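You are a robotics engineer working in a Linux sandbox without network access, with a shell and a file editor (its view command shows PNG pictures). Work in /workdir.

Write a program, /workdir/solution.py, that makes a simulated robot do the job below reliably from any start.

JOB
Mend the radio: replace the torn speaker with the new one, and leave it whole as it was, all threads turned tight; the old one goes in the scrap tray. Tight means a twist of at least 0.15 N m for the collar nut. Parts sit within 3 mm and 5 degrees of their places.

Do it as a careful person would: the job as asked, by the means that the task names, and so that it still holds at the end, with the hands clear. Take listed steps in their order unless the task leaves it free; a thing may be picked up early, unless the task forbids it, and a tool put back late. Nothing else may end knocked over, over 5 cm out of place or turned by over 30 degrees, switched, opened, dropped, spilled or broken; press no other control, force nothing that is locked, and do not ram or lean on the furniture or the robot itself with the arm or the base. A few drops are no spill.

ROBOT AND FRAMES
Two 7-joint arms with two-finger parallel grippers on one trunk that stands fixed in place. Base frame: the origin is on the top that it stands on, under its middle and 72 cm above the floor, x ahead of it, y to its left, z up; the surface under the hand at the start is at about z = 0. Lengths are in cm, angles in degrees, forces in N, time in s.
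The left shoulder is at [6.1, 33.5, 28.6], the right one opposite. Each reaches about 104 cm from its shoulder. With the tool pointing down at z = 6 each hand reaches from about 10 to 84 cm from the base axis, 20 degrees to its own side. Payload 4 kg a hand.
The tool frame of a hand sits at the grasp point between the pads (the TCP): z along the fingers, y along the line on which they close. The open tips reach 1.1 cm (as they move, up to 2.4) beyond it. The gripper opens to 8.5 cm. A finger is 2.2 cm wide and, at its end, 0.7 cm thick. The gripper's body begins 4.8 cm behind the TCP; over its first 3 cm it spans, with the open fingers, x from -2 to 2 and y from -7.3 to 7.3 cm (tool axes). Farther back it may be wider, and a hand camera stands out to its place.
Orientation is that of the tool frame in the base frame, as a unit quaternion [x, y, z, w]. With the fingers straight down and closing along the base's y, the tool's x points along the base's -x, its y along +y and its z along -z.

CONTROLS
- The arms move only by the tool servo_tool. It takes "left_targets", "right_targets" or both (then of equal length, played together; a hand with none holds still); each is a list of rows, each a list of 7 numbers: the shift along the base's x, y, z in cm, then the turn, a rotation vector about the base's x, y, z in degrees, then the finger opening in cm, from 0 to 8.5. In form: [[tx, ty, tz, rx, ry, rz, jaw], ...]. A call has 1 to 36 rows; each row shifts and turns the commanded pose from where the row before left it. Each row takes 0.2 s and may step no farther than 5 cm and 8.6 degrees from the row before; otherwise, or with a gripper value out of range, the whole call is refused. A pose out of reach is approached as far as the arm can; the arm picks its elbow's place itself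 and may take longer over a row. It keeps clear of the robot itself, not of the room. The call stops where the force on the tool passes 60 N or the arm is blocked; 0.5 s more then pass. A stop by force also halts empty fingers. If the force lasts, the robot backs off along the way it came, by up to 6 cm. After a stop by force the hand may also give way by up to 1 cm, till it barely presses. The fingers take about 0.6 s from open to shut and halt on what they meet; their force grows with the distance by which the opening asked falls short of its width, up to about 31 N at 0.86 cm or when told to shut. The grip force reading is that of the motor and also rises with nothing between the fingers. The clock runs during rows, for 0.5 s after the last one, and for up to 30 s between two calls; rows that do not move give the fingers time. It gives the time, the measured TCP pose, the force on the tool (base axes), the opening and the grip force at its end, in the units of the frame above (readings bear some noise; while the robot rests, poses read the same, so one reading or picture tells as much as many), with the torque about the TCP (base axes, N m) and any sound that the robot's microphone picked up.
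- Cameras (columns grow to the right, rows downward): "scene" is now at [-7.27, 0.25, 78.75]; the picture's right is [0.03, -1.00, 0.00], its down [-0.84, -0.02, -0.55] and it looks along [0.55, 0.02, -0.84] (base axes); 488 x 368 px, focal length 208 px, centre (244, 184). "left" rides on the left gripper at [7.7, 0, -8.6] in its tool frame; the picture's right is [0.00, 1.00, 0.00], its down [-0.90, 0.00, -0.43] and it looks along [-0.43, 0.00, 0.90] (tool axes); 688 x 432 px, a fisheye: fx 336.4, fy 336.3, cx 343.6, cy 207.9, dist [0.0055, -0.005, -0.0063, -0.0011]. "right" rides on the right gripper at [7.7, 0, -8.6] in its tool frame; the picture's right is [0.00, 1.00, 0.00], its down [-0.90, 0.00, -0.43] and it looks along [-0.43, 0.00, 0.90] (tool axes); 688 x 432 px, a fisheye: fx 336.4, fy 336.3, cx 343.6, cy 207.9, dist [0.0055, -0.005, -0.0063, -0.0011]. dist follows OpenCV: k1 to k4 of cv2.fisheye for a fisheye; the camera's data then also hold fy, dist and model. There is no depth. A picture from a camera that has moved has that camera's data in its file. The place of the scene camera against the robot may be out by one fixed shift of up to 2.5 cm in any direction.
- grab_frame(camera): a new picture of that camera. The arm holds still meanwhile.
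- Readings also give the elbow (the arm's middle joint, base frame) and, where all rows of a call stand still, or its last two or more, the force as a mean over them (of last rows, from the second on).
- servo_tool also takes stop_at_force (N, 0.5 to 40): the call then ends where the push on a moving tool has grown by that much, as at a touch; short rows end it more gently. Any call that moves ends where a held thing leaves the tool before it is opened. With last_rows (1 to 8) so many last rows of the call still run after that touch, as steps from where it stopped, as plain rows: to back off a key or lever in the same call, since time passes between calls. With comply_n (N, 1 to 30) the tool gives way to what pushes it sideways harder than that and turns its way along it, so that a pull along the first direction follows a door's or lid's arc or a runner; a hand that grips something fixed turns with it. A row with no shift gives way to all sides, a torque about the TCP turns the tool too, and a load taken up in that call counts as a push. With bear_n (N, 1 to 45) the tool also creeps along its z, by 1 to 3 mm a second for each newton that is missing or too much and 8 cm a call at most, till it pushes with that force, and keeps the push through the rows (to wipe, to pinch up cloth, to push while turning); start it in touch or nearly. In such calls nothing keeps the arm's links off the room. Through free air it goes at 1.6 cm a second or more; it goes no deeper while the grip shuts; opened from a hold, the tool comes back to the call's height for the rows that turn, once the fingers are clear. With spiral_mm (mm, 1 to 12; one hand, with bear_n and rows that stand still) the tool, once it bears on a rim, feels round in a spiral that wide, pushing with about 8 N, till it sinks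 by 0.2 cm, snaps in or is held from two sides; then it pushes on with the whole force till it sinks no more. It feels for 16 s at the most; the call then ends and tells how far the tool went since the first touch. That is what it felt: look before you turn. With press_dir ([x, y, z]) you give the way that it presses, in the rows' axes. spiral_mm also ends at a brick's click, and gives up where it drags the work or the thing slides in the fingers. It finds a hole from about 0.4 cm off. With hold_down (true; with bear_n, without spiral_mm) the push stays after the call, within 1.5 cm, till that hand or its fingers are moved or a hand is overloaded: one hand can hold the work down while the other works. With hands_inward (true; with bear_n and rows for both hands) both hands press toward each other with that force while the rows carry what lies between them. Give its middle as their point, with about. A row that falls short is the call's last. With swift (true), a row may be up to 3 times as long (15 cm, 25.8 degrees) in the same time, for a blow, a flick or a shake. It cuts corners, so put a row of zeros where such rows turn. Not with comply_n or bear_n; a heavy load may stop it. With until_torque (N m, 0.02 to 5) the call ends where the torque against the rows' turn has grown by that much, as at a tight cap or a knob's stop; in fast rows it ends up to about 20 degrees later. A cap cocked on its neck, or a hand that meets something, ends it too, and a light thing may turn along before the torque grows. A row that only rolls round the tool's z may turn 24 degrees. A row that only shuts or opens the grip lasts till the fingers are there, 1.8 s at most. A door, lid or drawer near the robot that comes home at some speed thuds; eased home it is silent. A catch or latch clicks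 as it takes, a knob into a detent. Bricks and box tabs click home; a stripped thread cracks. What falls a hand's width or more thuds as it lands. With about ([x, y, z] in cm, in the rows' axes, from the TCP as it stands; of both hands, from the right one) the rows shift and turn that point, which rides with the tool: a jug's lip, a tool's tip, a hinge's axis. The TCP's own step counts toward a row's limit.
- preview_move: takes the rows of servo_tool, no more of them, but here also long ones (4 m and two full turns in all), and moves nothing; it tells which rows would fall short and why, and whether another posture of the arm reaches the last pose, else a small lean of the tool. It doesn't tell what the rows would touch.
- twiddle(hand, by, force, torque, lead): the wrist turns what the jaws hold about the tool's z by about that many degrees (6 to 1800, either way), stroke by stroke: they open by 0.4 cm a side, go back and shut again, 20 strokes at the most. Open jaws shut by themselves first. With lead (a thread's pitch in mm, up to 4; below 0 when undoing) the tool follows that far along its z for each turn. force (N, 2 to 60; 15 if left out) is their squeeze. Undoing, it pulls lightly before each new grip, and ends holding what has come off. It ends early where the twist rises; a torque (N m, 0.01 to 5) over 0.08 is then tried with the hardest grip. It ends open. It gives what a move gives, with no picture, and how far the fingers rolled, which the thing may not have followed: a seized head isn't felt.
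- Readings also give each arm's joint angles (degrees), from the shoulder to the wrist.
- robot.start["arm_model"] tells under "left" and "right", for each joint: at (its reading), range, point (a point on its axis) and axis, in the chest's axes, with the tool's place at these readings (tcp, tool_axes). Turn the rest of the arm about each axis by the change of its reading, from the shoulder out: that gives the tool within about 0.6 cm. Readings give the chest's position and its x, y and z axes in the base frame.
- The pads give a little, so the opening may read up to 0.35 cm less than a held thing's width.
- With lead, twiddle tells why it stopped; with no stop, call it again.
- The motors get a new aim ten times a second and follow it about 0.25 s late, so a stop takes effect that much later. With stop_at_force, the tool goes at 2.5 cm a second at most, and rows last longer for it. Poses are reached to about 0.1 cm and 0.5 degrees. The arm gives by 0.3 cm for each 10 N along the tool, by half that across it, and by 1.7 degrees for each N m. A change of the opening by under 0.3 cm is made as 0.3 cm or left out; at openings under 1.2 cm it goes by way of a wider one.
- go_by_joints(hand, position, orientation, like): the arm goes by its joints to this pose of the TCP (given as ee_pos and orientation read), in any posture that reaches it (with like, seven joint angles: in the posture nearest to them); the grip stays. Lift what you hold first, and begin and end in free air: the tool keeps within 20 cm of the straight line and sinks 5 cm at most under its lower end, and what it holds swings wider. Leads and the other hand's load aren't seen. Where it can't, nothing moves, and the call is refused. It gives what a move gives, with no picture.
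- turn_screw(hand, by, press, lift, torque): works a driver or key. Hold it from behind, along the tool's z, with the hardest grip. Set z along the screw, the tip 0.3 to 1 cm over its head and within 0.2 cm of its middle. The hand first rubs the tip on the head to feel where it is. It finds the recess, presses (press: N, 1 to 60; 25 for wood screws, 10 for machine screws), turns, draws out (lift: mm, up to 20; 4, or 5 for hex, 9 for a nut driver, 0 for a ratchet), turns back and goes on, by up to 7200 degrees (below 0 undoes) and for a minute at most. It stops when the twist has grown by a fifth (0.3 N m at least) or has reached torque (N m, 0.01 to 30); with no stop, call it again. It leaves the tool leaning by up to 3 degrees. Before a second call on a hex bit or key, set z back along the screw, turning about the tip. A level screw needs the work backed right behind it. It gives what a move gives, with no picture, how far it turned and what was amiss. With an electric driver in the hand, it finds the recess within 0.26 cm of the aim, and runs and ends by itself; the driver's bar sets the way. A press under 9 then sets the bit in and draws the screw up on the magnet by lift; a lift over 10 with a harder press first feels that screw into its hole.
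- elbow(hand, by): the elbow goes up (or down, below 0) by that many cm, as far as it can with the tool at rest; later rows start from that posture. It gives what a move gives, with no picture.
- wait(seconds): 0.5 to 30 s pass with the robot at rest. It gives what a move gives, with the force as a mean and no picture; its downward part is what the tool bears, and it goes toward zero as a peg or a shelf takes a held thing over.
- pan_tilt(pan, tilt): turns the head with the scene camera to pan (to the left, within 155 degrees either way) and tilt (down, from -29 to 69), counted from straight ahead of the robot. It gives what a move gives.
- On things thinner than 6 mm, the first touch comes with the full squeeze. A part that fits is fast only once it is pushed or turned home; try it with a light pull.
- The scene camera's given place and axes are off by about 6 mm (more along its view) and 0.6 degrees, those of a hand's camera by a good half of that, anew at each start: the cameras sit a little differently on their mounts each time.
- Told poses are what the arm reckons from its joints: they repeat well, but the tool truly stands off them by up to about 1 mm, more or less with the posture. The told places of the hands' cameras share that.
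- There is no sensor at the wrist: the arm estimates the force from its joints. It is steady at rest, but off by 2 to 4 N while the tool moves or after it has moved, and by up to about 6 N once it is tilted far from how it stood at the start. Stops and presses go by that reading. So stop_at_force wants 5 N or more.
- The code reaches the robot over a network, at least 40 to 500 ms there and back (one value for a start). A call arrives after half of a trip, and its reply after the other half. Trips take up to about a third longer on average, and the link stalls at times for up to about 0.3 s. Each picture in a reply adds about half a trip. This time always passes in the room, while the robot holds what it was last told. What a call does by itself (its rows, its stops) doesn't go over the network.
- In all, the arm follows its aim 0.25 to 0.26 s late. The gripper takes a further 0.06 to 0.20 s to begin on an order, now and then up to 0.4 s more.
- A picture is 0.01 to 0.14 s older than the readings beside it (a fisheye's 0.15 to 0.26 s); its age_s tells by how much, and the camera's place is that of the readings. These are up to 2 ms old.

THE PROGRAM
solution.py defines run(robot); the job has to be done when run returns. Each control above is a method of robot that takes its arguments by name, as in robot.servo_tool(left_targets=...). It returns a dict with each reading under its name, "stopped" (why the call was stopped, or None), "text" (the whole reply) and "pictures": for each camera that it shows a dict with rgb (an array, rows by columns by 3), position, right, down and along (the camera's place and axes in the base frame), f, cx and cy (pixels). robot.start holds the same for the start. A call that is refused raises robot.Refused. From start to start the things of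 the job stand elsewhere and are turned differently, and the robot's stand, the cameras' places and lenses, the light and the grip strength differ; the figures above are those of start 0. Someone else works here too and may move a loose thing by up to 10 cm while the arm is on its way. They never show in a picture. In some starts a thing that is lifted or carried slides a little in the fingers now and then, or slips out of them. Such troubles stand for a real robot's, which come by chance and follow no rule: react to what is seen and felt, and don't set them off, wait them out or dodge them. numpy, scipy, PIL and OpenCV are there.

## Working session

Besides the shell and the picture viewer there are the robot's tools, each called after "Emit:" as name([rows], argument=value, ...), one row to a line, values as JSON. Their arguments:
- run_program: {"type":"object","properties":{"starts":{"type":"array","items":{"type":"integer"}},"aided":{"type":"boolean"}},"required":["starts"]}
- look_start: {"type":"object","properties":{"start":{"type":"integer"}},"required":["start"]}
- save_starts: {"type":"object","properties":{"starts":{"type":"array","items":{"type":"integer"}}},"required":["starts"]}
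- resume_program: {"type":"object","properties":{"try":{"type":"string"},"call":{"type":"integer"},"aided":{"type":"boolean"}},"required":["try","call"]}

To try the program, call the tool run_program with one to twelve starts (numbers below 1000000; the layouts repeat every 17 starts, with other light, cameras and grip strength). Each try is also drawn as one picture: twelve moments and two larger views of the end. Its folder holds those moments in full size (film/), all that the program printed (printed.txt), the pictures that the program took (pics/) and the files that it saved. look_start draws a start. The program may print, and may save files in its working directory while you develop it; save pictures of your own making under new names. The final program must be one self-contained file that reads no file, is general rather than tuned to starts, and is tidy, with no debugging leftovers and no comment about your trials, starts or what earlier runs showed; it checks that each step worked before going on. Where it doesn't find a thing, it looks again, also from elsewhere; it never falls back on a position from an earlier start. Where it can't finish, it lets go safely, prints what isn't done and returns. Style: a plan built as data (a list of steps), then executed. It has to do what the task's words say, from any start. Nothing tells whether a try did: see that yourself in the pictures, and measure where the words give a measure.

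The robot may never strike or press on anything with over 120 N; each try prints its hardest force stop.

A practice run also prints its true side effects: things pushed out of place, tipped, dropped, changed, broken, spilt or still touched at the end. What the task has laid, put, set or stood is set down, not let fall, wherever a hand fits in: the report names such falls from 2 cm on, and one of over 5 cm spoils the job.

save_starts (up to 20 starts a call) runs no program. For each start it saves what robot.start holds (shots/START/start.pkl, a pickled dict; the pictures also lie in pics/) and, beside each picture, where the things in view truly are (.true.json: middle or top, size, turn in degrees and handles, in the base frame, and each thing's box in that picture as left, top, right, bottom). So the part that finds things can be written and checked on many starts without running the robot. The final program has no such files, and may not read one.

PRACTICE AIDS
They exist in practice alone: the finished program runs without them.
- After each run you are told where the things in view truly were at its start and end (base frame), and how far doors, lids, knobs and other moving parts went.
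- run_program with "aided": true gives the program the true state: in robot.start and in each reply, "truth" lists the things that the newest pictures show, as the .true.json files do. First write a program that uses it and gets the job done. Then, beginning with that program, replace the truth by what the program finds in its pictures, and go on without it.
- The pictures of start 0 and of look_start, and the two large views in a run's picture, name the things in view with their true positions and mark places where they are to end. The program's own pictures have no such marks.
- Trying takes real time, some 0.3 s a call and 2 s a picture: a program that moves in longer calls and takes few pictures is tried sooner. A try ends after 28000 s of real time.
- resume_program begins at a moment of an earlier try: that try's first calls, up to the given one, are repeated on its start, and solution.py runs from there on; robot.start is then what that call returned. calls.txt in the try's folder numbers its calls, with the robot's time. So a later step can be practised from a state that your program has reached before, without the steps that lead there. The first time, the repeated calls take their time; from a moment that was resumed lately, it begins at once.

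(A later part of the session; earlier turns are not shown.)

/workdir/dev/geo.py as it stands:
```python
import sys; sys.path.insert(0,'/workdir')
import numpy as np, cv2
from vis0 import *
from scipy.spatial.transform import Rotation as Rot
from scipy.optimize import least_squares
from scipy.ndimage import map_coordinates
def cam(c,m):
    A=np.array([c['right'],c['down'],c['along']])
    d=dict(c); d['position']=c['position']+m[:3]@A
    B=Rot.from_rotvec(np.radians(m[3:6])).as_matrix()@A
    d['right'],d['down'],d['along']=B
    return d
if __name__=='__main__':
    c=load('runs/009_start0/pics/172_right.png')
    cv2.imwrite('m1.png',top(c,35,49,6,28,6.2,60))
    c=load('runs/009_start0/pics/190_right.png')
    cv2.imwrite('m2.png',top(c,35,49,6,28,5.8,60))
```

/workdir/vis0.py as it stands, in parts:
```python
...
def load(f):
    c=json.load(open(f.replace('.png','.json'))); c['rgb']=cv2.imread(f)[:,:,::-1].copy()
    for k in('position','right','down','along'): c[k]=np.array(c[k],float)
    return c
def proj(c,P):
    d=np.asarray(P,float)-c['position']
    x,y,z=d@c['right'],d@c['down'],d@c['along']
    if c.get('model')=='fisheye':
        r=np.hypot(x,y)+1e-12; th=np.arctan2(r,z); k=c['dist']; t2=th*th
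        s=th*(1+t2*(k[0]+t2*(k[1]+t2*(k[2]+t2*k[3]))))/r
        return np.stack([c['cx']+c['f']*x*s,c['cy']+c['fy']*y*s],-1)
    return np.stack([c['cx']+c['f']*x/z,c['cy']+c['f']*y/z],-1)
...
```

Emit:
run_program(starts=[0,2,3,5,7,10])

```text
start 0: the program ran to its end; ended at 47 s after 30 calls; force stops 0; side effects: none; picture: runs/016_start0/film.png
truly, at the start (base frame, cm): new speaker middle [40.8, 31.8, 2.7], turned -94.0 degrees; radio front middle [42.0, 17.0, 6.5], turned -90.0 degrees; collar nut middle [39.4, 11.4, 6.8], turned -90.0 degrees; radio knob middle [39.4, 11.4, 8.6], turned -90.0 degrees; collar nut middle [44.6, 11.4, 6.8], turned -90.0 degrees; radio knob middle [44.6, 11.4, 8.6], turned -90.0 degrees; scrap tray top [46.5, -13.0, 1.6], turned -90.0 degrees; scrap tray middle [46.5, -13.0, 2.6], turned -90.0 degrees; glue tube middle [63.0, 45.0, 4.2], turned -90.0 degrees; radio leaflet middle [66.5, 12.2, 13.3], turned -91.0 degrees; paste jar middle [63.0, 54.0, 3.6], turned -90.0 degrees; radio case middle [42.4, 17.0, 5.1], turned -90.0 degrees; supplies mat middle [68.0, 49.5, 0.6], turned -90.0 degrees; flux bottle middle [73.5, 42.7, 4.7], turned -90.0 degrees; solder tube middle [73.5, 49.5, 4.7], turned -90.0 degrees; contact spray can middle [73.5, 56.3, 6.2], turned -90.0 degrees
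truly, at the end (base frame, cm): new speaker middle [40.8, 31.8, 2.7], turned -94.0 degrees; radio front middle [42.0, 17.0, 6.5], turned -90.0 degrees; collar nut middle [39.4, 11.4, 6.8], turned -90.0 degrees; radio knob middle [39.4, 11.4, 8.6], turned -90.0 degrees; collar nut middle [44.6, 11.4, 6.8], turned -90.0 degrees; radio knob middle [44.6, 11.4, 8.6], turned -90.0 degrees; scrap tray top [46.5, -13.0, 1.6], turned -90.0 degrees; radio case middle [42.4, 17.0, 5.1], turned -90.0 degrees; teal work mat middle [38.0, 17.0, 0.6], turned -90.0 degrees; radio leaflet middle [66.5, 12.2, 13.3], turned -91.0 degrees; glue tube middle [63.0, 45.0, 4.2], turned -90.0 degrees; paste jar middle [63.0, 54.0, 3.6], turned -90.0 degrees; supplies mat middle [68.0, 49.5, 0.6], turned -90.0 degrees; blue cloth middle [27.3, 66.9, 2.1], its own corners [[34.6, 75.7, 0.1], [23.8, 73.7, 0.1], [21.6, 57.8, 0.1], [39.1, 67.4, 1.5]], 22% lying open; scrap tray middle [46.5, -13.0, 2.6], turned -90.0 degrees; flux bottle middle [73.5, 42.7, 4.7], turned -90.0 degrees
v [ -0.1  -0.2 -44.8] F [-1.2, -1.3, -1.2] T [0.09, -0.11, 0.13] gap 8.52 0.1 J7 -120.2 stop  
[5.3, 8.3, 19.6, 97.2, -3.2, 74.8, -120.2] 
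view 0 t 8.5 left [43.5, 30.02, 25.96] rv [-0.1  0.  -0.2] F [-0.5, 0.6, -0.9] T [-0.15, -0.03, 0.01] gap 8.52 0.0 J7 -175.0 stop  
    J [31.9, 13.1, 34.1, 102.7, -8.0, 66.6, -175.0]
view -10 t 10.2 left [45.38, 18.29, 16.93] rv [ 0.2  0.2 -9.9] F [-0.9, -0.7, -0.3] T [0.15, -0.07, 0.12] gap 8.52 0.0 J7 -171.2 stop  
    J [47.0, 27.0, 37.7, 104.2, -19.4, 55.7, -171.2]
view -95 t 13.4 left [41.71, 15.53, 17.1] rv [  0.3   0.1 -94.9] F [-2.1, 1.0, -0.3] T [-0.22, -0.31, 0.11] gap 8.52 0.1 J7 -103.5 stop  
    J [38.5, 21.5, 16.5, 108.0, -7.3, 51.6, -103.5]
view -180 t 16.6 left [38.52, 19.12, 15.03] rv [  0.2  -0.5 179.8] F [-1.5, -0.1, -0.6] T [0.02, -0.29, 0.07] gap 8.52 0.1 J7 -24.7 stop  
    J [20.6, 18.8, -3.2, 116.9, 1.8, 44.6, -24.7]
view -90 t 20.0 left [42.0, 15.54, 24.02] rv [  0.1  -0.3 -89.7] F [-2.1, 0.7, -0.1] T [-0.11, -0.28, 0.05] gap 8.52 0.1 J7 -111.1 stop  
    J [37.0, 16.2, 14.8, 100.7, -4.6, 63.5, -111.1]
view 0 t 25.0 right [43.5, -5.08, 25.96] rv [ 0.1 -0.1 -0.1] F [0.1, 0.0, 0.2] T [0.09, 0.04, -0.1] gap 8.52 0.1 J7 129.7 stop  
    J [15.0, 27.6, -33.6, 84.3, 15.6, 72.7, 129.7]
view 0 t 27.2 right [43.44, 15.1, 26.03] rv [-0.1  0.2  0.2] F [-0.5, 0.1, -0.3] T [0.16, -0.14, -0.06] gap 8.52 0.1 J7 117.4 stop  
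    J [41.2, 47.9, -30.3, 46.9, 21.8, 89.7, 117.4]
view 30 t 29.0 right [45.04, 20.73, 17.0] rv [-0.2  0.  30. ] F [1.0, 1.1, -1.1] T [-0.11, 0.18, -0.12] gap 8.52 0.0 J7 145.1 stop  
    J [44.8, 60.3, -33.2, 38.7, 28.6, 86.3, 145.1]
view -60 t 32.3 right [43.75, 15.83, 16.99] rv [  0.   -0.2 -60. ] F [1.6, 1.1, -1.6] T [-0.01, 0.4, -0.16] gap 8.52 0.1 J7 60.0 stop  
    J [45.1, 49.7, -17.2, 56.9, 13.8, 75.0, 60.0]
view -150 t 35.7 right [38.97, 17.35, 15.0] rv [  -0.2    0.  -150.2] F [1.7, 1.2, 0.0] T [0.06, 0.27, -0.04] gap 8.52 0.2 J7 -24.6 stop  
    J [58.7, 47.1, 4.4, 64.0, -3.6, 69.1, -24.6]
view 0 t 40.4 right [45.47, 18.99, 14.03] rv [0.  0.1 0.3] F [1.2, 0.6, -0.5] T [-0.08, 0.12, 0.06] gap 8.52 0.2 J7 116.5 stop  
    J [43.1, 58.5, -28.4, 47.1, 24.3, 78.8, 116.5]
touch t 45.0 right [42.01, 21.09, 8.6] rv [-0.1  0.2 -0.2] F [-0.1, 0.6, 0.5] T [-0.07, 0.07, 0.0] gap 0.0 24.9 J7 111.1 stop stopped in row 12 (right hand): the force on the tool change 
shut t 46.8 right [41.95, 20.97, 15.96] rv [-0.1  0.2 -0.2] F [0.0, 1.1, 0.0] T [-0.06, -0.02, 0.0] gap 0.0 25.2 J7 112.7 stop

start 2: the program ran to its end; ended at 50 s after 30 calls; force stops 0; side effects: none; picture: runs/016_start2/film.png
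truly, at the start (base frame, cm): new speaker middle [49.0, 34.2, 2.7], turned -61.0 degrees; radio front middle [42.0, 17.0, 6.5], turned -90.0 degrees; collar nut middle [39.4, 11.4, 6.8], turned -90.0 degrees; radio knob middle [39.4, 11.4, 8.6], turned -90.0 degrees; collar nut middle [44.6, 11.4, 6.8], turned -90.0 degrees; radio knob middle [44.6, 11.4, 8.6], turned -90.0 degrees; scrap tray top [46.5, -13.0, 1.6], turned -90.0 degrees; radio case middle [42.4, 17.0, 5.1], turned -90.0 degrees; scrap tray middle [46.5, -13.0, 2.6], turned -90.0 degrees; glue tube middle [63.0, 45.0, 4.2], turned -90.0 degrees; teal work mat middle [38.0, 17.0, 0.6], turned -90.0 degrees; paste jar middle [63.0, 54.0, 3.6], turned -90.0 degrees; flux bottle middle [73.5, 42.7, 4.7], turned -90.0 degrees; radio leaflet middle [66.4, 16.6, 13.3], turned -89.0 degrees; supplies mat middle [68.0, 49.5, 0.6], turned -90.0 degrees; solder tube middle [73.5, 49.5, 4.7], turned -90.0 degrees
truly, at the end (base frame, cm): new speaker middle [49.0, 34.2, 2.7], turned -61.0 degrees; radio front middle [42.0, 17.0, 6.5], turned -90.0 degrees; collar nut middle [39.4, 11.4, 6.8], turned -90.0 degrees; radio knob middle [39.4, 11.4, 8.6], turned -90.0 degrees; collar nut middle [44.6, 11.4, 6.8], turned -90.0 degrees; radio knob middle [44.6, 11.4, 8.6], turned -90.0 degrees; scrap tray top [46.5, -13.0, 1.6], turned -90.0 degrees; radio case middle [42.4, 17.0, 5.1], turned -90.0 degrees; teal work mat middle [38.0, 17.0, 0.6], turned -90.0 degrees; radio leaflet middle [66.4, 16.6, 13.3], turned -89.0 degrees; glue tube middle [63.0, 45.0, 4.2], turned -90.0 degrees; paste jar middle [63.0, 54.0, 3.6], turned -90.0 degrees; supplies mat middle [68.0, 49.5, 0.6], turned -90.0 degrees;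 blue cloth middle [27.3, 66.9, 2.1], its own corners [[34.6, 75.7, 0.1], [23.8, 73.7, 0.1], [21.6, 57.8, 0.1], [39.1, 67.4, 1.5]], 22% lying open; scrap tray middle [46.5, -13.0, 2.6], turned -90.0 degrees; flux bottle middle [73.5, 42.7, 4.7], turned -90.0 degrees
0.    0.2 -45. ] F [0.6, 0.6, -0.6] T [0.02, 0.04, -0.18] gap 8.53 0.1 J7 -120.8 stop  
[3.2, 8.7, 16.9, 96.8, -2.5, 75.1, -120.8] 
view 0 t 8.5 left [43.52, 29.98, 26.0] rv [ 0.2 -0.1 -0.1] F [0.4, -0.5, -0.6] T [0.07, 0.09, -0.13] gap 8.53 0.1 J7 -174.9 stop  
    J [33.8, 13.2, 36.3, 102.8, -8.3, 66.6, -174.9]
view -10 t 10.6 left [45.43, 18.34, 17.0] rv [ 0.1  0.2 -9.9] F [0.1, -0.1, -0.2] T [0.09, -0.03, 0.05] gap 8.53 0.1 J7 -170.1 stop  
    J [47.8, 27.2, 39.2, 104.3, -20.3, 55.9, -170.1]
view -95 t 14.1 left [41.69, 15.55, 17.05] rv [ -0.6  -0.1 -94.9] F [-0.7, -1.0, 0.0] T [0.14, -0.16, -0.12] gap 8.53 0.1 J7 -101.7 stop  
    J [38.6, 21.6, 17.5, 108.1, -8.8, 51.7, -101.7]
view -180 t 17.6 left [38.52, 18.93, 14.9] rv [ -0.2  -0.  179.8] F [-0.1, -1.3, 1.1] T [0.25, -0.15, -0.07] gap 8.53 0.0 J7 -24.1 stop  
    J [21.5, 18.8, -2.2, 117.1, 1.0, 44.0, -24.1]
view -90 t 21.3 left [41.96, 15.46, 24.09] rv [  0.1  -0.3 -89.6] F [0.2, -0.5, -0.3] T [0.14, -0.06, -0.15] gap 8.53 0.0 J7 -111.1 stop  
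    J [38.3, 16.2, 16.0, 100.6, -4.9, 63.6, -111.1]
view 0 t 26.2 right [43.46, -4.98, 25.94] rv [0.  0.2 0.2] F [-1.3, 0.3, 0.4] T [0.08, -0.16, -0.09] gap 8.53 0.0 J7 144.1 stop  
    J [37.2, 24.0, 1.0, 84.9, -0.5, 71.3, 144.1]
view 0 t 28.5 right [43.46, 15.0, 26.04] rv [ 0.  -0.2  0.1] F [-2.9, -0.7, -1.6] T [0.09, -0.38, -0.25] gap 8.53 0.1 J7 128.2 stop  
    J [52.1, 44.3, 0.2, 48.8, 0.0, 86.7, 128.2]
view 30 t 30.6 right [45.08, 20.79, 16.91] rv [ 0.  -0.2 29.7] F [-1.7, 1.5, -0.3] T [-0.34, -0.36, -0.14] gap 8.53 0.1 J7 153.7 stop  
    J [52.1, 57.0, -6.0, 39.9, 5.2, 83.1, 153.7]
view -60 t 34.3 right [43.75, 15.91, 17.08] rv [  0.1   0.  -59.7] F [-0.2, -1.9, 0.8] T [0.11, 0.13, -0.19] gap 8.53 0.0 J7 73.3 stop  
    J [57.3, 48.4, 11.9, 57.6, -9.2, 74.7, 73.3]
view -150 t 38.0 right [38.94, 17.3, 15.03] rv [   0.     0.5 -150.3] F [0.5, -0.8, 0.2] T [0.06, 0.22, -0.27] gap 8.53 0.0 J7 -10.9 stop  
    J [71.7, 49.1, 32.7, 65.3, -25.7, 72.1, -10.9]
view 0 t 43.1 right [45.63, 18.98, 14.12] rv [0.3 0.1 0.1] F [-2.1, -1.6, 1.3] T [0.34, -0.34, -0.05] gap 8.53 0.0 J7 127.8 stop  
    J [52.6, 55.5, 0.4, 48.0, -0.6, 76.3, 127.8]
touch t 47.9 right [41.95, 20.92, 8.56] rv [-0.3  0.  -0.2] F [-0.3, -1.3, 1.5] T [0.2, -0.11, -0.08] gap 0.0 24.1 J7 123.6 stop stopped in row 9 (right hand): the force on the tool changed 
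shut t 50.0 right [42.02, 21.09, 15.97] rv [-0.3  0.  -0.1] F [-0.6, -0.5, -2.5] T [-0.02, -0.03, -0.16] gap 0.0 24.4 J7 123.3 stop

start 3: the program ran to its end; ended at 54 s after 30 calls; force stops 0; side effects: none; picture: runs/016_start3/film.png
truly, at the start (base frame, cm): new speaker middle [43.8, 33.5, 2.7], turned 16.0 degrees; radio front middle [42.0, 17.0, 6.5], turned -90.0 degrees; collar nut middle [39.4, 11.4, 6.8], turned -90.0 degrees; radio knob middle [39.4, 11.4, 8.6], turned -90.0 degrees; collar nut middle [44.6, 11.4, 6.8], turned -90.0 degrees; radio knob middle [44.6, 11.4, 8.6], turned -90.0 degrees; scrap tray top [46.5, -13.0, 1.6], turned -90.0 degrees; scrap tray middle [46.5, -13.0, 2.6], turned -90.0 degrees; radio case middle [42.4, 17.0, 5.1], turned -90.0 degrees; teal work mat middle [38.0, 17.0, 0.6], turned -90.0 degrees; glue tube middle [63.0, 45.0, 4.2], turned -90.0 degrees; radio leaflet middle [67.5, 17.0, 13.3], turned -90.0 degrees; paste jar middle [63.0, 54.0, 3.6], turned -90.0 degrees; flux bottle middle [73.5, 42.7, 4.7], turned -90.0 degrees; supplies mat middle [68.0, 49.5, 0.6], turned -90.0 degrees
truly, at the end (base frame, cm): new speaker middle [43.8, 33.5, 2.7], turned 16.0 degrees; radio front middle [42.0, 17.0, 6.5], turned -90.0 degrees; collar nut middle [39.4, 11.4, 6.8], turned -90.0 degrees; radio knob middle [39.4, 11.4, 8.6], turned -90.0 degrees; collar nut middle [44.6, 11.4, 6.8], turned -90.0 degrees; radio knob middle [44.6, 11.4, 8.6], turned -90.0 degrees; scrap tray top [46.5, -13.0, 1.6], turned -90.0 degrees; radio case middle [42.4, 17.0, 5.1], turned -90.0 degrees; teal work mat middle [38.0, 17.0, 0.6], turned -90.0 degrees; radio leaflet middle [67.5, 17.0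, 13.3], turned -90.0 degrees; glue tube middle [63.0, 45.0, 4.2], turned -90.0 degrees; paste jar middle [63.0, 54.0, 3.6], turned -90.0 degrees; supplies mat middle [68.0, 49.5, 0.6], turned -90.0 degrees; blue cloth middle [27.3, 66.9, 2.1], its own corners [[34.6, 75.7, 0.1], [23.8, 73.7, 0.1], [21.6, 57.8, 0.1], [39.1, 67.4, 1.5]], 22% lying open; scrap tray middle [46.5, -13.0, 2.6], turned -90.0 degrees; flux bottle middle [73.5, 42.7, 4.7], turned -90.0 degrees
9.96, 31.0] rv [ -0.1  -0.2 -45.2] F [0.0, 0.1, 1.3] T [-0.04, 0.15, -0.01] gap 8.51 0.2 J7 -120.1 stop  
[5.0, 8.3, 19.1, 97.3, -3.0, 74.7, -120.1] 
view 0 t 18.3 left [43.53, 30.01, 25.97] rv [0.  0.5 0.2] F [-1.4, 2.1, 0.4] T [-0.42, -0.38, -0.2] gap 8.51 0.1 J7 -175.0 stop  
    J [32.9, 13.6, 35.6, 102.3, -8.5, 67.2, -175.0]
view -10 t 19.9 left [45.43, 18.41, 17.02] rv [  0.1  -0.3 -10.1] F [-0.1, 1.3, 0.1] T [-0.29, -0.14, 0.02] gap 8.51 0.1 J7 -170.3 stop  
    J [47.7, 26.8, 38.8, 104.7, -20.0, 55.2, -170.3]
view -95 t 23.0 left [41.74, 15.55, 17.06] rv [  0.    0.  -94.9] F [0.8, 1.5, 0.3] T [-0.34, 0.1, 0.03] gap 8.51 0.1 J7 -102.7 stop  
    J [38.9, 21.6, 17.4, 108.1, -8.1, 51.6, -102.7]
view -180 t 26.0 left [38.55, 19.0, 14.99] rv [   0.2    0.4 -180. ] F [-1.0, 0.3, 0.0] T [0.03, -0.31, 0.08] gap 8.51 0.0 J7 -24.6 stop  
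    J [21.4, 18.8, -2.4, 117.0, 1.4, 44.3, -24.6]
view -90 t 29.3 left [42.06, 15.52, 23.97] rv [  0.3  -0.3 -89.8] F [-0.5, 1.5, -3.3] T [-0.26, -0.28, 0.01] gap 8.51 0.0 J7 -110.9 stop  
    J [38.0, 16.4, 15.8, 100.6, -4.8, 63.4, -110.9]
view 0 t 32.8 right [43.47, -4.96, 25.94] rv [0. 0. 0.] F [-0.1, 0.2, 2.3] T [-0.05, -0.07, 0.23] gap 8.51 0.0 J7 133.4 stop  
    J [20.5, 26.1, -24.8, 84.3, 11.2, 72.0, 133.4]
view 0 t 34.6 right [43.56, 14.99, 25.96] rv [0. 0. 0.] F [0.5, 0.4, 0.6] T [-0.06, -0.03, 0.03] gap 8.51 0.0 J7 120.3 stop  
    J [43.9, 46.3, -21.4, 47.8, 15.4, 88.1, 120.3]
view 30 t 36.3 right [45.06, 20.66, 17.0] rv [-0.1 -0.1 29.7] F [0.0, -0.6, 0.9] T [0.08, -0.08, 0.03] gap 8.51 0.0 J7 147.2 stop  
    J [46.6, 58.8, -25.5, 39.6, 21.8, 84.7, 147.2]
view -60 t 39.5 right [43.68, 16.0, 17.03] rv [  0.2  -0.1 -59.7] F [-0.2, -0.2, 0.3] T [0.1, -0.02, 0.04] gap 8.51 0.0 J7 63.6 stop  
    J [48.4, 48.9, -9.5, 57.1, 7.5, 74.3, 63.6]
view -150 t 42.8 right [39.0, 17.23, 15.05] rv [  -0.2    0.3 -150.1] F [-0.3, -0.5, 0.8] T [0.15, -0.05, 0.07] gap 8.51 0.1 J7 -20.7 stop  
    J [62.0, 47.0, 11.6, 64.5, -9.3, 69.3, -20.7]
view 0 t 47.4 right [45.44, 18.97, 13.84] rv [0.3 0.  0.2] F [0.2, 0.0, 1.5] T [-0.05, 0.02, 0.11] gap 8.51 0.0 J7 119.0 stop  
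    J [45.2, 57.2, -21.3, 48.2, 18.1, 76.8, 119.0]
touch t 51.9 right [42.09, 20.98, 8.61] rv [-0.3  0.2  0. ] F [0.1, -0.7, 2.4] T [0.09, 0.06, 0.11] gap 0.0 20.9 J7 114.4 stop stopped in row 12 (right hand): the force on the tool change 
shut t 53.6 right [41.89, 21.02, 16.02] rv [-0.3  0.2  0. ] F [1.4, -0.1, 0.3] T [0.07, 0.25, -0.07] gap 0.0 20.6 J7 115.4 stop

start 5: the program ran to its end; ended at 56 s after 30 calls; force stops 0; side effects: none; picture: runs/016_start5/film.png
truly, at the start (base frame, cm): new speaker middle [53.0, 17.0, 2.7], turned -57.0 degrees; radio front middle [42.0, 17.0, 6.5], turned -90.0 degrees; collar nut middle [39.4, 11.4, 6.8], turned -90.0 degrees; radio knob middle [39.4, 11.4, 8.6], turned -90.0 degrees; collar nut middle [44.6, 11.4, 6.8], turned -90.0 degrees; radio knob middle [44.6, 11.4, 8.6], turned -90.0 degrees; scrap tray top [46.5, -13.0, 1.6], turned -90.0 degrees; scrap tray middle [46.5, -13.0, 2.6], turned -90.0 degrees; radio case middle [42.4, 17.0, 5.1], turned -90.0 degrees; teal work mat middle [38.0, 17.0, 0.6], turned -90.0 degrees; glue tube middle [63.0, 45.0, 4.2], turned -90.0 degrees; radio leaflet middle [67.5, 17.0, 13.3], turned -90.0 degrees; paste jar middle [63.0, 54.0, 3.6], turned -90.0 degrees; flux bottle middle [73.5, 42.7, 4.7], turned -90.0 degrees; supplies mat middle [68.0, 49.5, 0.6], turned -90.0 degrees; solder tube middle [73.5, 49.5, 4.7], turned -90.0 degrees
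truly, at the end (base frame, cm): new speaker middle [53.0, 17.0, 2.7], turned -57.0 degrees; radio front middle [42.0, 17.0, 6.5], turned -90.0 degrees; collar nut middle [39.4, 11.4, 6.8], turned -90.0 degrees; radio knob middle [39.4, 11.4, 8.6], turned -90.0 degrees; collar nut middle [44.6, 11.4, 6.8], turned -90.0 degrees; radio knob middle [44.6, 11.4, 8.6], turned -90.0 degrees; scrap tray top [46.5, -13.0, 1.6], turned -90.0 degrees; radio case middle [42.4, 17.0, 5.1], turned -90.0 degrees; teal work mat middle [38.0, 17.0, 0.6], turned -90.0 degrees; radio leaflet middle [67.5, 17.0, 13.3], turned -90.0 degrees; glue tube middle [63.0, 45.0, 4.2], turned -90.0 degrees; paste jar middle [63.0, 54.0, 3.6], turned -90.0 degrees; supplies mat middle [68.0, 49.5, 0.6], turned -90.0 degrees; blue cloth middle [27.3, 66.9, 2.1], its own corners [[34.6, 75.7, 0.1], [23.8, 73.7, 0.1], [21.6, 57.8, 0.1], [39.1, 67.4, 1.5]], 22% lying open; scrap tray middle [46.5, -13.0, 2.6], turned -90.0 degrees; flux bottle middle [73.5, 42.7, 4.7], turned -90.0 degrees
1.96, 40.03, 31.01] rv [ -0.1   0.  -45. ] F [0.4, 1.2, -2.9] T [-0.03, 0.15, 0.13] gap 8.5 0.1 J7 -121.4 stop  
[-0.2, 8.5, 13.0, 96.9, -2.0, 74.9, -121.4] 
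view 0 t 19.4 left [43.52, 29.96, 25.99] rv [0.1 0.2 0. ] F [0.1, -0.3, -2.9] T [0.06, 0.11, 0.06] gap 8.5 0.0 J7 -175.0 stop  
    J [33.3, 13.4, 35.7, 102.5, -8.3, 67.0, -175.0]
view -10 t 21.2 left [45.51, 18.44, 16.97] rv [ 0.   0.  -9.9] F [-0.1, -1.4, -2.7] T [0.26, 0.07, 0.07] gap 8.5 0.1 J7 -170.0 stop  
    J [47.7, 27.1, 39.2, 104.4, -20.4, 55.6, -170.0]
view -95 t 24.3 left [41.59, 15.52, 16.95] rv [ -0.1  -0.3 -95.3] F [1.1, 0.0, -3.3] T [0.08, 0.03, 0.05] gap 8.5 0.1 J7 -102.2 stop  
    J [39.1, 21.5, 17.6, 108.5, -8.3, 51.1, -102.2]
view -180 t 27.5 left [38.54, 19.0, 15.0] rv [   0.2    0.4 -180. ] F [-0.1, -2.7, -2.0] T [0.52, -0.08, -0.23] gap 8.5 0.1 J7 -24.5 stop  
    J [21.7, 18.7, -2.0, 116.9, 1.2, 44.3, -24.5]
view -90 t 30.9 left [42.0, 15.52, 23.99] rv [  0.1  -0.3 -89.8] F [0.2, -0.4, -1.5] T [0.02, 0.06, -0.08] gap 8.5 0.1 J7 -110.8 stop  
    J [38.2, 16.2, 16.0, 100.8, -4.9, 63.4, -110.8]
view 0 t 34.7 right [43.44, -4.98, 25.91] rv [-0.1  0.   0. ] F [-0.8, 0.2, 0.0] T [0.05, -0.21, 0.14] gap 8.5 0.0 J7 142.7 stop  
    J [35.7, 24.0, -1.5, 84.9, 0.7, 71.2, 142.7]
view 0 t 36.8 right [43.47, 15.0, 26.05] rv [0. 0. 0.] F [-1.3, 0.6, -1.3] T [0.0, -0.17, 0.05] gap 8.5 0.0 J7 127.4 stop  
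    J [51.1, 44.6, -2.0, 48.3, 1.4, 87.2, 127.4]
view 30 t 38.5 right [45.05, 20.72, 17.03] rv [ 0.  -0.1 29.9] F [-0.8, -0.2, -1.2] T [0.11, -0.24, 0.02] gap 8.5 0.0 J7 153.3 stop  
    J [51.5, 57.1, -8.0, 39.9, 6.8, 83.3, 153.3]
view -60 t 41.9 right [43.72, 15.9, 17.04] rv [  0.1  -0.1 -60. ] F [-1.4, -0.3, -0.5] T [0.09, -0.06, 0.04] gap 8.5 0.1 J7 72.0 stop  
    J [56.4, 48.2, 9.6, 58.0, -7.3, 74.1, 72.0]
view -150 t 45.3 right [38.93, 17.17, 14.96] rv [   0.5    0.  -150. ] F [-1.8, 1.3, -0.4] T [-0.05, -0.31, 0.1] gap 8.5 0.0 J7 -11.7 stop  
    J [71.1, 48.8, 30.9, 65.5, -23.9, 71.4, -11.7]
view 0 t 50.0 right [45.58, 19.15, 14.03] rv [ 0.  -0.1  0.2] F [-1.8, 0.3, -0.1] T [-0.02, -0.23, 0.04] gap 8.5 0.0 J7 126.3 stop  
    J [51.7, 56.0, -2.8, 47.3, 2.4, 76.7, 126.3]
touch t 54.0 right [41.96, 20.94, 8.58] rv [-0.1  0.1  0. ] F [-1.9, -0.9, 0.1] T [0.03, -0.2, 0.18] gap 0.0 21.1 J7 122.3 stop stopped in row 11 (right hand): the force on the tool change 
shut t 55.8 right [41.98, 21.06, 15.98] rv [0. 0. 0.] F [-0.6, 1.8, -0.1] T [-0.17, -0.17, 0.16] gap 0.0 23.0 J7 122.3 stop

start 7: the program ran to its end; ended at 48 s after 30 calls; force stops 0; side effects: none; picture: runs/016_start7/film.png
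truly, at the start (base frame, cm): new speaker middle [44.5, 32.8, 2.7], turned -162.0 degrees; radio front middle [42.0, 17.0, 6.5], turned -90.0 degrees; collar nut middle [39.4, 11.4, 6.8], turned -90.0 degrees; radio knob middle [39.4, 11.4, 8.6], turned -90.0 degrees; collar nut middle [44.6, 11.4, 6.8], turned -90.0 degrees; radio knob middle [44.6, 11.4, 8.6], turned -90.0 degrees; scrap tray top [46.5, -13.0, 1.6], turned -90.0 degrees; scrap tray middle [46.5, -13.0, 2.6], turned -90.0 degrees; radio case middle [42.4, 17.0, 5.1], turned -90.0 degrees; teal work mat middle [38.0, 17.0, 0.6], turned -90.0 degrees; glue tube middle [63.0, 45.0, 4.2], turned -90.0 degrees; radio leaflet middle [67.5, 15.8, 13.3], turned -90.0 degrees; paste jar middle [63.0, 54.0, 3.6], turned -90.0 degrees; flux bottle middle [73.5, 42.7, 4.7], turned -90.0 degrees; supplies mat middle [68.0, 49.5, 0.6], turned -90.0 degrees; solder tube middle [73.5, 49.5, 4.7], turned -90.0 degrees
truly, at the end (base frame, cm): new speaker middle [44.5, 32.8, 2.7], turned -162.0 degrees; radio front middle [42.0, 17.0, 6.5], turned -90.0 degrees; collar nut middle [39.4, 11.4, 6.8], turned -90.0 degrees; radio knob middle [39.4, 11.4, 8.6], turned -90.0 degrees; collar nut middle [44.6, 11.4, 6.8], turned -90.0 degrees; radio knob middle [44.6, 11.4, 8.6], turned -90.0 degrees; scrap tray top [46.5, -13.0, 1.6], turned -90.0 degrees; radio case middle [42.4, 17.0, 5.1], turned -90.0 degrees; teal work mat middle [38.0, 17.0, 0.6], turned -90.0 degrees; radio leaflet middle [67.5, 15.8, 13.3], turned -90.0 degrees; glue tube middle [63.0, 45.0, 4.2], turned -90.0 degrees; paste jar middle [63.0, 54.0, 3.6], turned -90.0 degrees; supplies mat middle [68.0, 49.5, 0.6], turned -90.0 degrees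; blue cloth middle [27.3, 66.9, 2.1], its own corners [[34.6, 75.7, 0.1], [23.8, 73.7, 0.1], [21.6, 57.8, 0.1], [39.1, 67.4, 1.5]], 22% lying open; scrap tray middle [46.5, -13.0, 2.6], turned -90.0 degrees; flux bottle middle [73.5, 42.7, 4.7], turned -90.0 degrees
1   0.1 -45.1] F [0.3, -0.5, 0.8] T [0.17, -0.01, 0.06] gap 8.52 0.1 J7 -121.3 stop  
[0.4, 8.6, 13.6, 96.7, -2.1, 75.0, -121.3] 
view 0 t 11.6 left [43.48, 30.09, 26.04] rv [ 0.1  0.3 -0.1] F [0.7, 0.2, 0.5] T [0.01, 0.12, 0.12] gap 8.52 0.0 J7 -174.7 stop  
    J [33.1, 13.4, 35.8, 102.4, -8.3, 67.1, -174.7]
view -10 t 13.3 left [45.43, 18.33, 16.95] rv [-0.2 -0.2 -9.9] F [1.3, -0.2, 2.6] T [0.14, 0.19, -0.05] gap 8.52 0.1 J7 -169.7 stop  
    J [48.0, 27.0, 39.5, 104.8, -20.8, 55.3, -169.7]
view -95 t 16.4 left [41.77, 15.49, 16.98] rv [  0.1  -0.3 -94.9] F [2.2, -0.7, 0.5] T [0.32, 0.28, 0.07] gap 8.52 0.1 J7 -102.3 stop  
    J [39.4, 21.6, 18.1, 108.3, -8.5, 51.2, -102.3]
view -180 t 19.5 left [38.38, 19.06, 14.96] rv [ -0.   -0.2 179.9] F [2.0, -1.3, -0.2] T [0.27, 0.19, 0.05] gap 8.52 0.1 J7 -24.0 stop  
    J [21.8, 18.6, -1.7, 117.3, 1.0, 44.1, -24.0]
view -90 t 22.8 left [42.03, 15.39, 23.95] rv [  0.1  -0.3 -90. ] F [0.8, -0.6, 0.2] T [0.21, 0.17, -0.06] gap 8.52 0.1 J7 -110.5 stop  
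    J [38.4, 16.4, 16.3, 100.7, -5.1, 63.4, -110.5]
view 0 t 27.2 right [43.52, -4.97, 26.07] rv [-0.1  0.   0. ] F [-2.5, 0.7, -0.1] T [-0.21, -0.31, -0.01] gap 8.52 0.1 J7 143.8 stop  
    J [37.5, 23.9, 1.3, 84.7, -0.5, 71.5, 143.8]
view 0 t 29.1 right [43.51, 14.97, 25.97] rv [-0.1  0.   0. ] F [-1.1, -0.4, 0.6] T [0.05, -0.15, -0.07] gap 8.52 0.0 J7 128.1 stop  
    J [51.9, 44.6, 0.0, 48.4, 0.1, 87.1, 128.1]
view 30 t 30.8 right [45.01, 20.73, 17.01] rv [ 0.  -0.1 30.1] F [-1.8, 1.3, 1.9] T [-0.27, -0.28, 0.07] gap 8.52 0.0 J7 154.0 stop  
    J [52.0, 56.9, -6.2, 40.1, 5.3, 83.1, 154.0]
view -60 t 34.0 right [43.85, 15.88, 17.04] rv [  0.4  -0.2 -60.1] F [-2.6, -1.4, 0.8] T [0.24, -0.34, -0.09] gap 8.52 0.1 J7 73.8 stop  
    J [58.1, 48.4, 13.7, 58.0, -10.5, 74.3, 73.8]
view -150 t 37.3 right [38.98, 17.28, 15.02] rv [   0.3    0.2 -150. ] F [-1.5, -2.0, 1.9] T [0.22, -0.09, -0.05] gap 8.52 0.1 J7 -10.7 stop  
    J [71.7, 49.2, 32.6, 65.3, -25.4, 72.0, -10.7]
view 0 t 42.0 right [45.46, 18.94, 14.05] rv [ 0.2 -0.2  0.2] F [-1.2, 0.0, 1.1] T [-0.02, -0.09, -0.04] gap 8.52 0.0 J7 127.7 stop  
    J [52.9, 55.2, 0.5, 48.7, -0.4, 75.8, 127.7]
touch t 46.4 right [42.02, 20.98, 8.56] rv [-0.5  0.  -0.3] F [-1.8, 0.6, 3.0] T [-0.28, -0.11, 0.03] gap 0.0 30.8 J7 123.4 stop stopped in row 11 (right hand): the force on the tool change 
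shut t 48.1 right [41.96, 21.03, 16.02] rv [-0.3  0.  -0.3] F [-1.8, 0.6, 0.3] T [-0.02, -0.23, -0.05] gap 0.0 30.7 J7 123.1 stop

start 10: the program ran to its end; ended at 60 s after 30 calls; force stops 0; side effects: none; picture: runs/016_start10/film.png
truly, at the start (base frame, cm): new speaker middle [51.0, 30.5, 2.7], turned -165.0 degrees; radio front middle [42.0, 17.0, 6.5], turned -90.0 degrees; collar nut middle [39.4, 11.4, 6.8], turned -90.0 degrees; radio knob middle [39.4, 11.4, 8.6], turned -90.0 degrees; collar nut middle [44.6, 11.4, 6.8], turned -90.0 degrees; radio knob middle [44.6, 11.4, 8.6], turned -90.0 degrees; scrap tray top [46.5, -13.0, 1.6], turned -90.0 degrees; scrap tray middle [46.5, -13.0, 2.6], turned -90.0 degrees; radio case middle [42.4, 17.0, 5.1], turned -90.0 degrees; teal work mat middle [38.0, 17.0, 0.6], turned -90.0 degrees; radio leaflet middle [67.5, 17.0, 13.3], turned -90.0 degrees; glue tube middle [63.0, 45.0, 4.2], turned -90.0 degrees; paste jar middle [63.0, 54.0, 3.6], turned -90.0 degrees; flux bottle middle [73.5, 42.7, 4.7], turned -90.0 degrees
truly, at the end (base frame, cm): new speaker middle [51.0, 30.5, 2.7], turned -165.0 degrees; radio front middle [42.0, 17.0, 6.5], turned -90.0 degrees; collar nut middle [39.4, 11.4, 6.8], turned -90.0 degrees; radio knob middle [39.4, 11.4, 8.6], turned -90.0 degrees; collar nut middle [44.6, 11.4, 6.8], turned -90.0 degrees; radio knob middle [44.6, 11.4, 8.6], turned -90.0 degrees; scrap tray top [46.5, -13.0, 1.6], turned -90.0 degrees; radio case middle [42.4, 17.0, 5.1], turned -90.0 degrees; teal work mat middle [38.0, 17.0, 0.6], turned -90.0 degrees; radio leaflet middle [67.5, 17.0, 13.3], turned -90.0 degrees; glue tube middle [63.0, 45.0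, 4.2], turned -90.0 degrees; paste jar middle [63.0, 54.0, 3.6], turned -90.0 degrees; supplies mat middle [68.0, 49.5, 0.6], turned -90.0 degrees; blue cloth middle [27.3, 66.9, 2.1], its own corners [[34.6, 75.7, 0.1], [23.8, 73.7, 0.1], [21.6, 57.8, 0.1], [39.1, 67.4, 1.5]], 22% lying open; scrap tray middle [46.5, -13.0, 2.6], turned -90.0 degrees; flux bottle middle [73.5, 42.7, 4.7], turned -90.0 degrees
0] rv [  0.1  -0.1 -45. ] F [-0.2, -1.0, 1.1] T [0.13, 0.02, 0.12] gap 8.53 0.3 J7 -120.9 stop  
[2.8, 8.3, 16.4, 97.1, -2.4, 74.7, -120.9] 
view 0 t 18.8 left [43.57, 30.03, 26.0] rv [ 0.   0.2 -0.2] F [-0.2, -0.1, -0.3] T [0.12, -0.06, 0.25] gap 8.53 0.1 J7 -174.9 stop  
    J [31.9, 13.4, 34.3, 102.4, -8.1, 66.9, -174.9]
view -10 t 20.9 left [45.42, 18.39, 17.01] rv [ 0.  -0.1 -9.8] F [-0.8, 0.0, 0.6] T [0.2, -0.16, 0.06] gap 8.53 0.0 J7 -171.2 stop  
    J [46.9, 26.6, 37.7, 104.6, -19.5, 55.2, -171.2]
view -95 t 24.6 left [41.69, 15.5, 17.09] rv [ -0.1   0.1 -94.9] F [0.8, 0.4, 1.1] T [0.01, 0.07, 0.13] gap 8.53 0.0 J7 -103.1 stop  
    J [38.1, 21.5, 16.3, 108.0, -7.6, 51.6, -103.1]
view -180 t 28.1 left [38.49, 19.06, 14.9] rv [ -0.4  -0.2 179.9] F [0.7, -0.9, 0.5] T [0.21, 0.02, 0.03] gap 8.53 0.0 J7 -24.8 stop  
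    J [20.4, 18.7, -3.4, 117.2, 1.8, 44.0, -24.8]
view -90 t 31.8 left [41.97, 15.46, 24.01] rv [  0.   -0.4 -90. ] F [-1.3, -0.5, -0.3] T [0.18, -0.24, 0.16] gap 8.53 0.0 J7 -111.0 stop  
    J [37.0, 16.2, 14.5, 100.7, -4.6, 63.5, -111.0]
view 0 t 36.7 right [43.56, -4.96, 25.95] rv [0. 0. 0.] F [-0.5, -0.3, -1.4] T [-0.02, -0.06, 0.04] gap 8.53 0.2 J7 134.1 stop  
    J [21.5, 26.0, -23.1, 84.2, 10.4, 71.9, 134.1]
view 0 t 38.9 right [43.45, 15.0, 26.01] rv [0. 0. 0.] F [-0.2, -0.9, -2.5] T [0.03, -0.07, 0.0] gap 8.53 0.1 J7 120.6 stop  
    J [44.3, 46.1, -20.5, 47.9, 14.6, 87.9, 120.6]
view 30 t 41.0 right [45.04, 20.78, 16.98] rv [ 0.   0.  30.3] F [-0.4, -0.7, -0.4] T [0.04, -0.02, -0.15] gap 8.53 0.0 J7 148.0 stop  
    J [46.8, 58.9, -24.7, 39.2, 21.1, 84.8, 148.0]
view -60 t 44.7 right [43.73, 15.89, 17.04] rv [ -0.1  -0.1 -60.3] F [-0.1, 0.8, -0.8] T [-0.23, 0.22, -0.23] gap 8.53 0.1 J7 63.6 stop  
    J [48.7, 49.0, -8.5, 56.7, 6.8, 74.8, 63.6]
view -150 t 48.4 right [38.94, 17.23, 14.99] rv [  -0.2   -0.2 -150. ] F [-1.2, 0.1, -0.9] T [-0.13, -0.07, 0.08] gap 8.53 0.0 J7 -20.5 stop  
    J [62.5, 47.1, 12.5, 64.4, -9.7, 69.5, -20.5]
view 0 t 53.5 right [45.58, 18.94, 14.03] rv [0.  0.2 0.1] F [-0.4, 0.5, -0.3] T [-0.09, -0.09, 0.18] gap 8.53 0.2 J7 119.4 stop  
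    J [45.4, 57.4, -20.6, 47.1, 17.4, 77.8, 119.4]
touch t 57.9 right [42.06, 20.96, 8.61] rv [ 0.   0.2 -0.1] F [-0.8, -1.4, 0.6] T [0.0, -0.15, 0.01] gap 0.0 24.3 J7 114.6 stop stopped in row 11 (right hand): the force on the tool change 
shut t 60.0 right [41.96, 20.95, 16.0] rv [ 0.1  0.2 -0.1] F [0.0, -0.6, -1.7] T [0.07, -0.04, -0.01] gap 0.0 26.6 J7 115.6 stop
```

```bash
cd /workdir && ls runs/016_start2/pics | grep png | tr '\n' ' '; cat > dev/bundle.py <<'E'
import sys,glob; sys.path.insert(0,'/workdir'); sys.path.insert(0,'/workdir/dev')
from geo import *
def seg(a,b,n,nrm,z=0):
    t=np.linspace(0,1,n)[:,None]; P=np.array(a)*(1-t)+np.array(b)*t
    return np.c_[P,np.full(n,z)],np.tile([*nrm,0.],(n,1))
def model(g):
    pitch,w,x0,y0,y1,hx,hy,wy,ww,wl=g
    S=[];K=[]
    for i in range(-5,6):
        for s in(1,-1): S.append(seg((x0+i*pitch+s*w,y0+.5),(x0+i*pitch+s*w,y1-.5),6,(s,0)));K+=[0]*6
        S.append(seg((x0+i*pitch,y0),(0,0),1,(0,-1))); S.append(seg((x0+i*pitch,y1),(0,0),1,(0,1)));K+=[1,1]
    for s in(1,-1):
        S.append(seg((s*hx,-8.5),(s*hx,8.5),30,(-s,0))); S.append(seg((-4.8,s*hy),(4.8,s*hy),20,(0,-s)));K+=[2]*30+[3]*20
        S.append(seg((-3.3,wy+s*ww),(3.3,wy+s*ww),10,(0,s),1.4));S.append(seg((s*wl,wy-.4),(s*wl,wy+.4),3,(s,0),1.4));K+=[4]*13
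    return np.vstack([s[0] for s in S]),np.vstack([s[1] for s in S]),np.array(K)
def place(P,p,vec=False):
    Q=Rot.from_euler('z',p[3],degrees=True).apply(P); return Q if vec else Q+p[:3]
def match(c,L,P,N,reach):
    uv=proj(c,P); t=proj(c,P+0.01*np.cross([0,0,1],N))-uv; m=np.c_[t[:,1],-t[:,0]]; m/=np.linalg.norm(m,axis=1)[:,None]
    m*=np.sign(((proj(c,P+0.01*N)-uv)*m).sum(1))[:,None]
    o=np.arange(-reach-1,reach+1.01,0.5); q=uv[:,None]+o[None,:,None]*m[:,None]
    pr=map_coordinates(L,[q[...,1],q[...,0]],order=1,mode='nearest'); s=pr[:,4:]-pr[:,:-4]; oo=o[2:-2]
    k=np.clip(s.argmax(1),1,len(oo)-2); i=np.arange(len(k)); a,b,d=s[i,k-1],s[i,k],s[i,k+1]
    off=oo[k]+0.5*np.clip((a-d)/(2*(a-2*b+d)-1e-6),-1,1)
    return uv+off[:,None]*m,m,(b>10)&(b>=a)&(b>=d)
def run(files,fitg=False,fitf=False,g0=(0.82,0.18,0,0.6,8.0,5.3,9.0,-1.15,0.67,3.7)):
    C=[load(f) for f in files]; Ls=[cv2.GaussianBlur(c['rgb'][...,0].astype(np.float32),(0,0),0.7) for c in C]
    x=np.r_[np.zeros(7),42,17,0,g0]; free=[0,1,2,3,4,5,7,8,9]+([6] if fitf else [])
    def cm(c,x):
        d=cam(c,x[:6]); d['f']=c['f']*(1+x[6]); d['fy']=c['fy']*(1+x[6]); return d
    for it,reach in enumerate((14,8,4,3,2,2)):
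        P,N,K=model(x[10:]); p=np.array([x[7],x[8],6.2,x[9]])
        M=[match(cm(c,x),L,place(P,p),place(N,p,1),reach) for c,L in zip(C,Ls)]
        M=[(q,m,ok&((K>=2)&(K<4) if it<2 else True)) for q,m,ok in M]
        fr=free+([10,11,12,13,14,17,18,19] if fitg and it>=3 else [])
        def res(v):
            y=x.copy(); y[fr]=v; P,_,_=model(y[10:]); W=place(P,np.array([y[7],y[8],6.2,y[9]]))
            return np.concatenate([((proj(cm(c,y),W)-q)*m).sum(1)[ok] for c,(q,m,ok) in zip(C,M)])
        r=least_squares(res,x[fr],loss='cauchy',f_scale=max(0.5,reach/4),x_scale='jac'); x[fr]=r.x
    return x,np.median(abs(r.fun)),len(r.fun)
if __name__=='__main__':
    np.set_printoptions(precision=3,suppress=True,linewidth=200)
    for s in (0,2,3,5,7,10):
        for h in('left','right'):
            fs=sorted(glob.glob(f'runs/016_start{s}/pics/*_{h}.png'))[-4:]
            x,e,n=run(fs,True); print(s,h,x[:6],x[7:10],x[10:],round(e,2),n)
E
python3 dev/bundle.py
```

```text
000_left.png 000_right.png 000_scene.png 006_left.png 008_left.png 011_left.png 013_left.png 016_left.png 019_right.png 022_right.png 024_right.png 027_right.png 029_right.png 032_right.png 0 left [ 0.97  -0.108 -0.667  0.168  4.733 -8.734] [41.677 17.109 -9.862] [ 0.82   0.204  0.067  0.617  7.968  5.3    9.    -1.222  0.684  3.703] 0.2 1112
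0 right [-0.786  0.073 -0.452  0.196 -4.053  8.402] [42.371 17.125  9.013] [ 0.821  0.201  0.077  0.61   7.969  5.3    9.    -1.227  0.679  3.698] 0.16 1080
2 left [ 0.046  0.085 -0.117  0.309  0.779 -1.622] [41.921 17.133 -2.01 ] [ 0.819  0.204  0.067  0.635  7.985  5.3    9.    -1.198  0.683  3.694] 0.12 1106
2 right [ 0.16   0.414  0.077  0.173  2.138 -3.858] [41.771 17.098 -4.523] [ 0.82   0.2    0.084  0.619  7.976  5.3    9.    -1.217  0.683  3.708] 0.16 1057
3 left [-0.13  -0.099  0.541  0.223 -1.035  3.25 ] [42.152 16.839  3.308] [ 0.819  0.203  0.062  0.644  7.981  5.3    9.    -1.186  0.682  3.697] 0.15 1113
3 right [  1.972   0.237   0.204  -0.328  11.425 -23.703] [ 41.14   17.132 -25.928] [ 0.821  0.208  0.076  0.622  7.992  5.3    9.    -1.201  0.692  3.71 ] 0.16 1085
5 left [  0.722   0.162   0.125   0.134   4.986 -10.761] [ 41.641  16.991 -11.682] [ 0.819  0.198  0.066  0.635  7.966  5.3    9.    -1.201  0.677  3.69 ] 0.14 1112
5 right [-0.669  0.004 -0.509 -0.316 -4.964 10.369] [42.429 16.938 11.713] [ 0.82   0.201  0.076  0.628  7.976  5.3    9.    -1.204  0.683  3.697] 0.16 1087
7 left [-0.557  0.072  0.542  0.415 -4.593  8.987] [42.18  16.898  9.624] [ 0.819  0.2    0.065  0.646  7.972  5.3    9.    -1.186  0.68   3.693] 0.15 1090
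7 right [  1.447  -0.238  -0.761   0.728   5.83  -12.842] [ 41.46   16.96  -13.982] [ 0.822  0.208  0.077  0.625  7.986  5.3    9.    -1.199  0.687  3.708] 0.18 1097
10 left [ 0.519 -0.403  0.056 -0.149  3.323 -7.133] [41.723 17.085 -7.661] [ 0.82   0.204  0.066  0.623  7.977  5.3    9.    -1.215  0.686  3.699] 0.14 1114
10 right [  1.313   0.28    0.055  -0.169   8.348 -17.81 ] [ 41.422  17.202 -20.053] [ 0.819  0.192  0.07   0.635  7.952  5.3    9.    -1.2    0.67   3.677] 0.18 1069
```

```bash
cd /workdir && python3 - <<'E'
import re
s=open('dev/bundle.py').read()
s=s.replace("for c,(q,m,ok) in zip(C,M)])","for c,(q,m,ok) in zip(C,M)]+[y[3:6]*0.5]*30)")
s=s.replace("g0=(0.82,0.18,0,0.6,8.0,5.3,9.0,-1.15,0.67,3.7)","g0=(0.82,0.2,0.07,0.63,7.98,5.3,9.0,-1.2,0.68,3.7)")
s=s[:s.index("if __name__")]+'''
if __name__=='__main__':
    np.set_printoptions(precision=3,suppress=True,linewidth=200)
    for s in (0,2,3,5,7,10):
        for h in('left','right'):
            fs=sorted(glob.glob(f'runs/016_start{s}/pics/*_{h}.png'))[-5:]
            for ff in(0,1):
                x,e,n=run(fs,False,ff); print(s,h,x[:7],x[7:10],round(e,2),n)
'''
open('dev/bundle.py','w').write(s)
E
python3 dev/bundle.py
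```

```text
0 left [ 0.094 -0.122 -0.674  0.027  0.322 -0.025  0.   ] [42.022 17.064 -0.125] 0.22 1476
0 left [ 0.105 -0.095 -0.835 -0.038  0.358 -0.049  0.007] [42.021 17.061 -0.153] 0.22 1477
0 right [-0.053  0.033 -0.463  0.067  0.037  0.22   0.   ] [42.055 17.096 -0.136] 0.2 1448
0 right [-0.052  0.03  -0.446  0.073  0.043  0.208 -0.001] [42.055 17.096 -0.149] 0.2 1448
2 left [-0.092  0.087 -0.125  0.308 -0.103  0.356  0.   ] [41.987 17.139  0.156] 0.15 1473
2 left [-0.091  0.088 -0.129  0.307 -0.101  0.356  0.   ] [41.987 17.139  0.155] 0.15 1473
2 right [-0.13   0.415  0.086  0.186  0.194  0.204  0.   ] [41.941 17.078 -0.065] 0.15 1427
2 right [-0.123  0.406  0.149  0.212  0.23   0.152 -0.003] [41.939 17.078 -0.125] 0.15 1429
3 left [ 0.12  -0.099  0.53   0.216  0.475  0.128  0.   ] [42.017 16.847 -0.153] 0.17 1483
3 left [ 0.128 -0.092  0.493  0.197  0.499  0.122  0.002] [42.016 16.847 -0.165] 0.17 1483
3 right [ 0.067 -0.218  0.03  -0.2    0.222  0.36   0.   ] [42.045 16.917  0.631] 0.19 1453
3 right [ 0.058 -0.201 -0.074 -0.244  0.18   0.43   0.005] [42.047 16.916  0.704] 0.19 1453
5 left [-0.058  0.114  0.089  0.103 -0.009 -0.036  0.   ] [42.048 16.942  0.156] 0.16 1481
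5 left [-0.056  0.116  0.079  0.099 -0.004 -0.038  0.   ] [42.048 16.942  0.152] 0.17 1481
5 right [ 0.166  0.009 -0.528 -0.431 -0.143 -0.183  0.   ] [42.022 16.899  0.078] 0.2 1456
5 right [ 0.171  0.002 -0.477 -0.412 -0.121 -0.216 -0.002] [42.021 16.899  0.042] 0.2 1457
7 left [ 0.155  0.001  0.502  0.527 -0.171  0.045  0.   ] [41.825 16.883 -0.342] 0.18 1461
7 left [ 0.162  0.008  0.462  0.509 -0.147  0.034  0.002] [41.825 16.883 -0.357] 0.18 1461
7 right [ 0.26  -0.305 -0.826  0.331 -0.266 -0.197  0.   ] [41.957 16.902  0.046] 0.18 1467
7 right [ 0.256 -0.3   -0.867  0.317 -0.284 -0.166  0.002] [41.958 16.902  0.082] 0.18 1467
10 left [-0.136 -0.415  0.053 -0.188 -0.082 -0.317  0.   ] [41.992 17.051 -0.052] 0.16 1481
10 left [-0.134 -0.413  0.041 -0.192 -0.074 -0.32   0.001] [41.991 17.051 -0.056] 0.16 1482
10 right [-0.065  0.091 -0.052 -0.182 -0.049 -0.304  0.   ] [42.078 17.076 -0.651] 0.21 1440
10 right [-0.074  0.101 -0.144 -0.209 -0.087 -0.249  0.004] [42.079 17.076 -0.589] 0.21 1440
```

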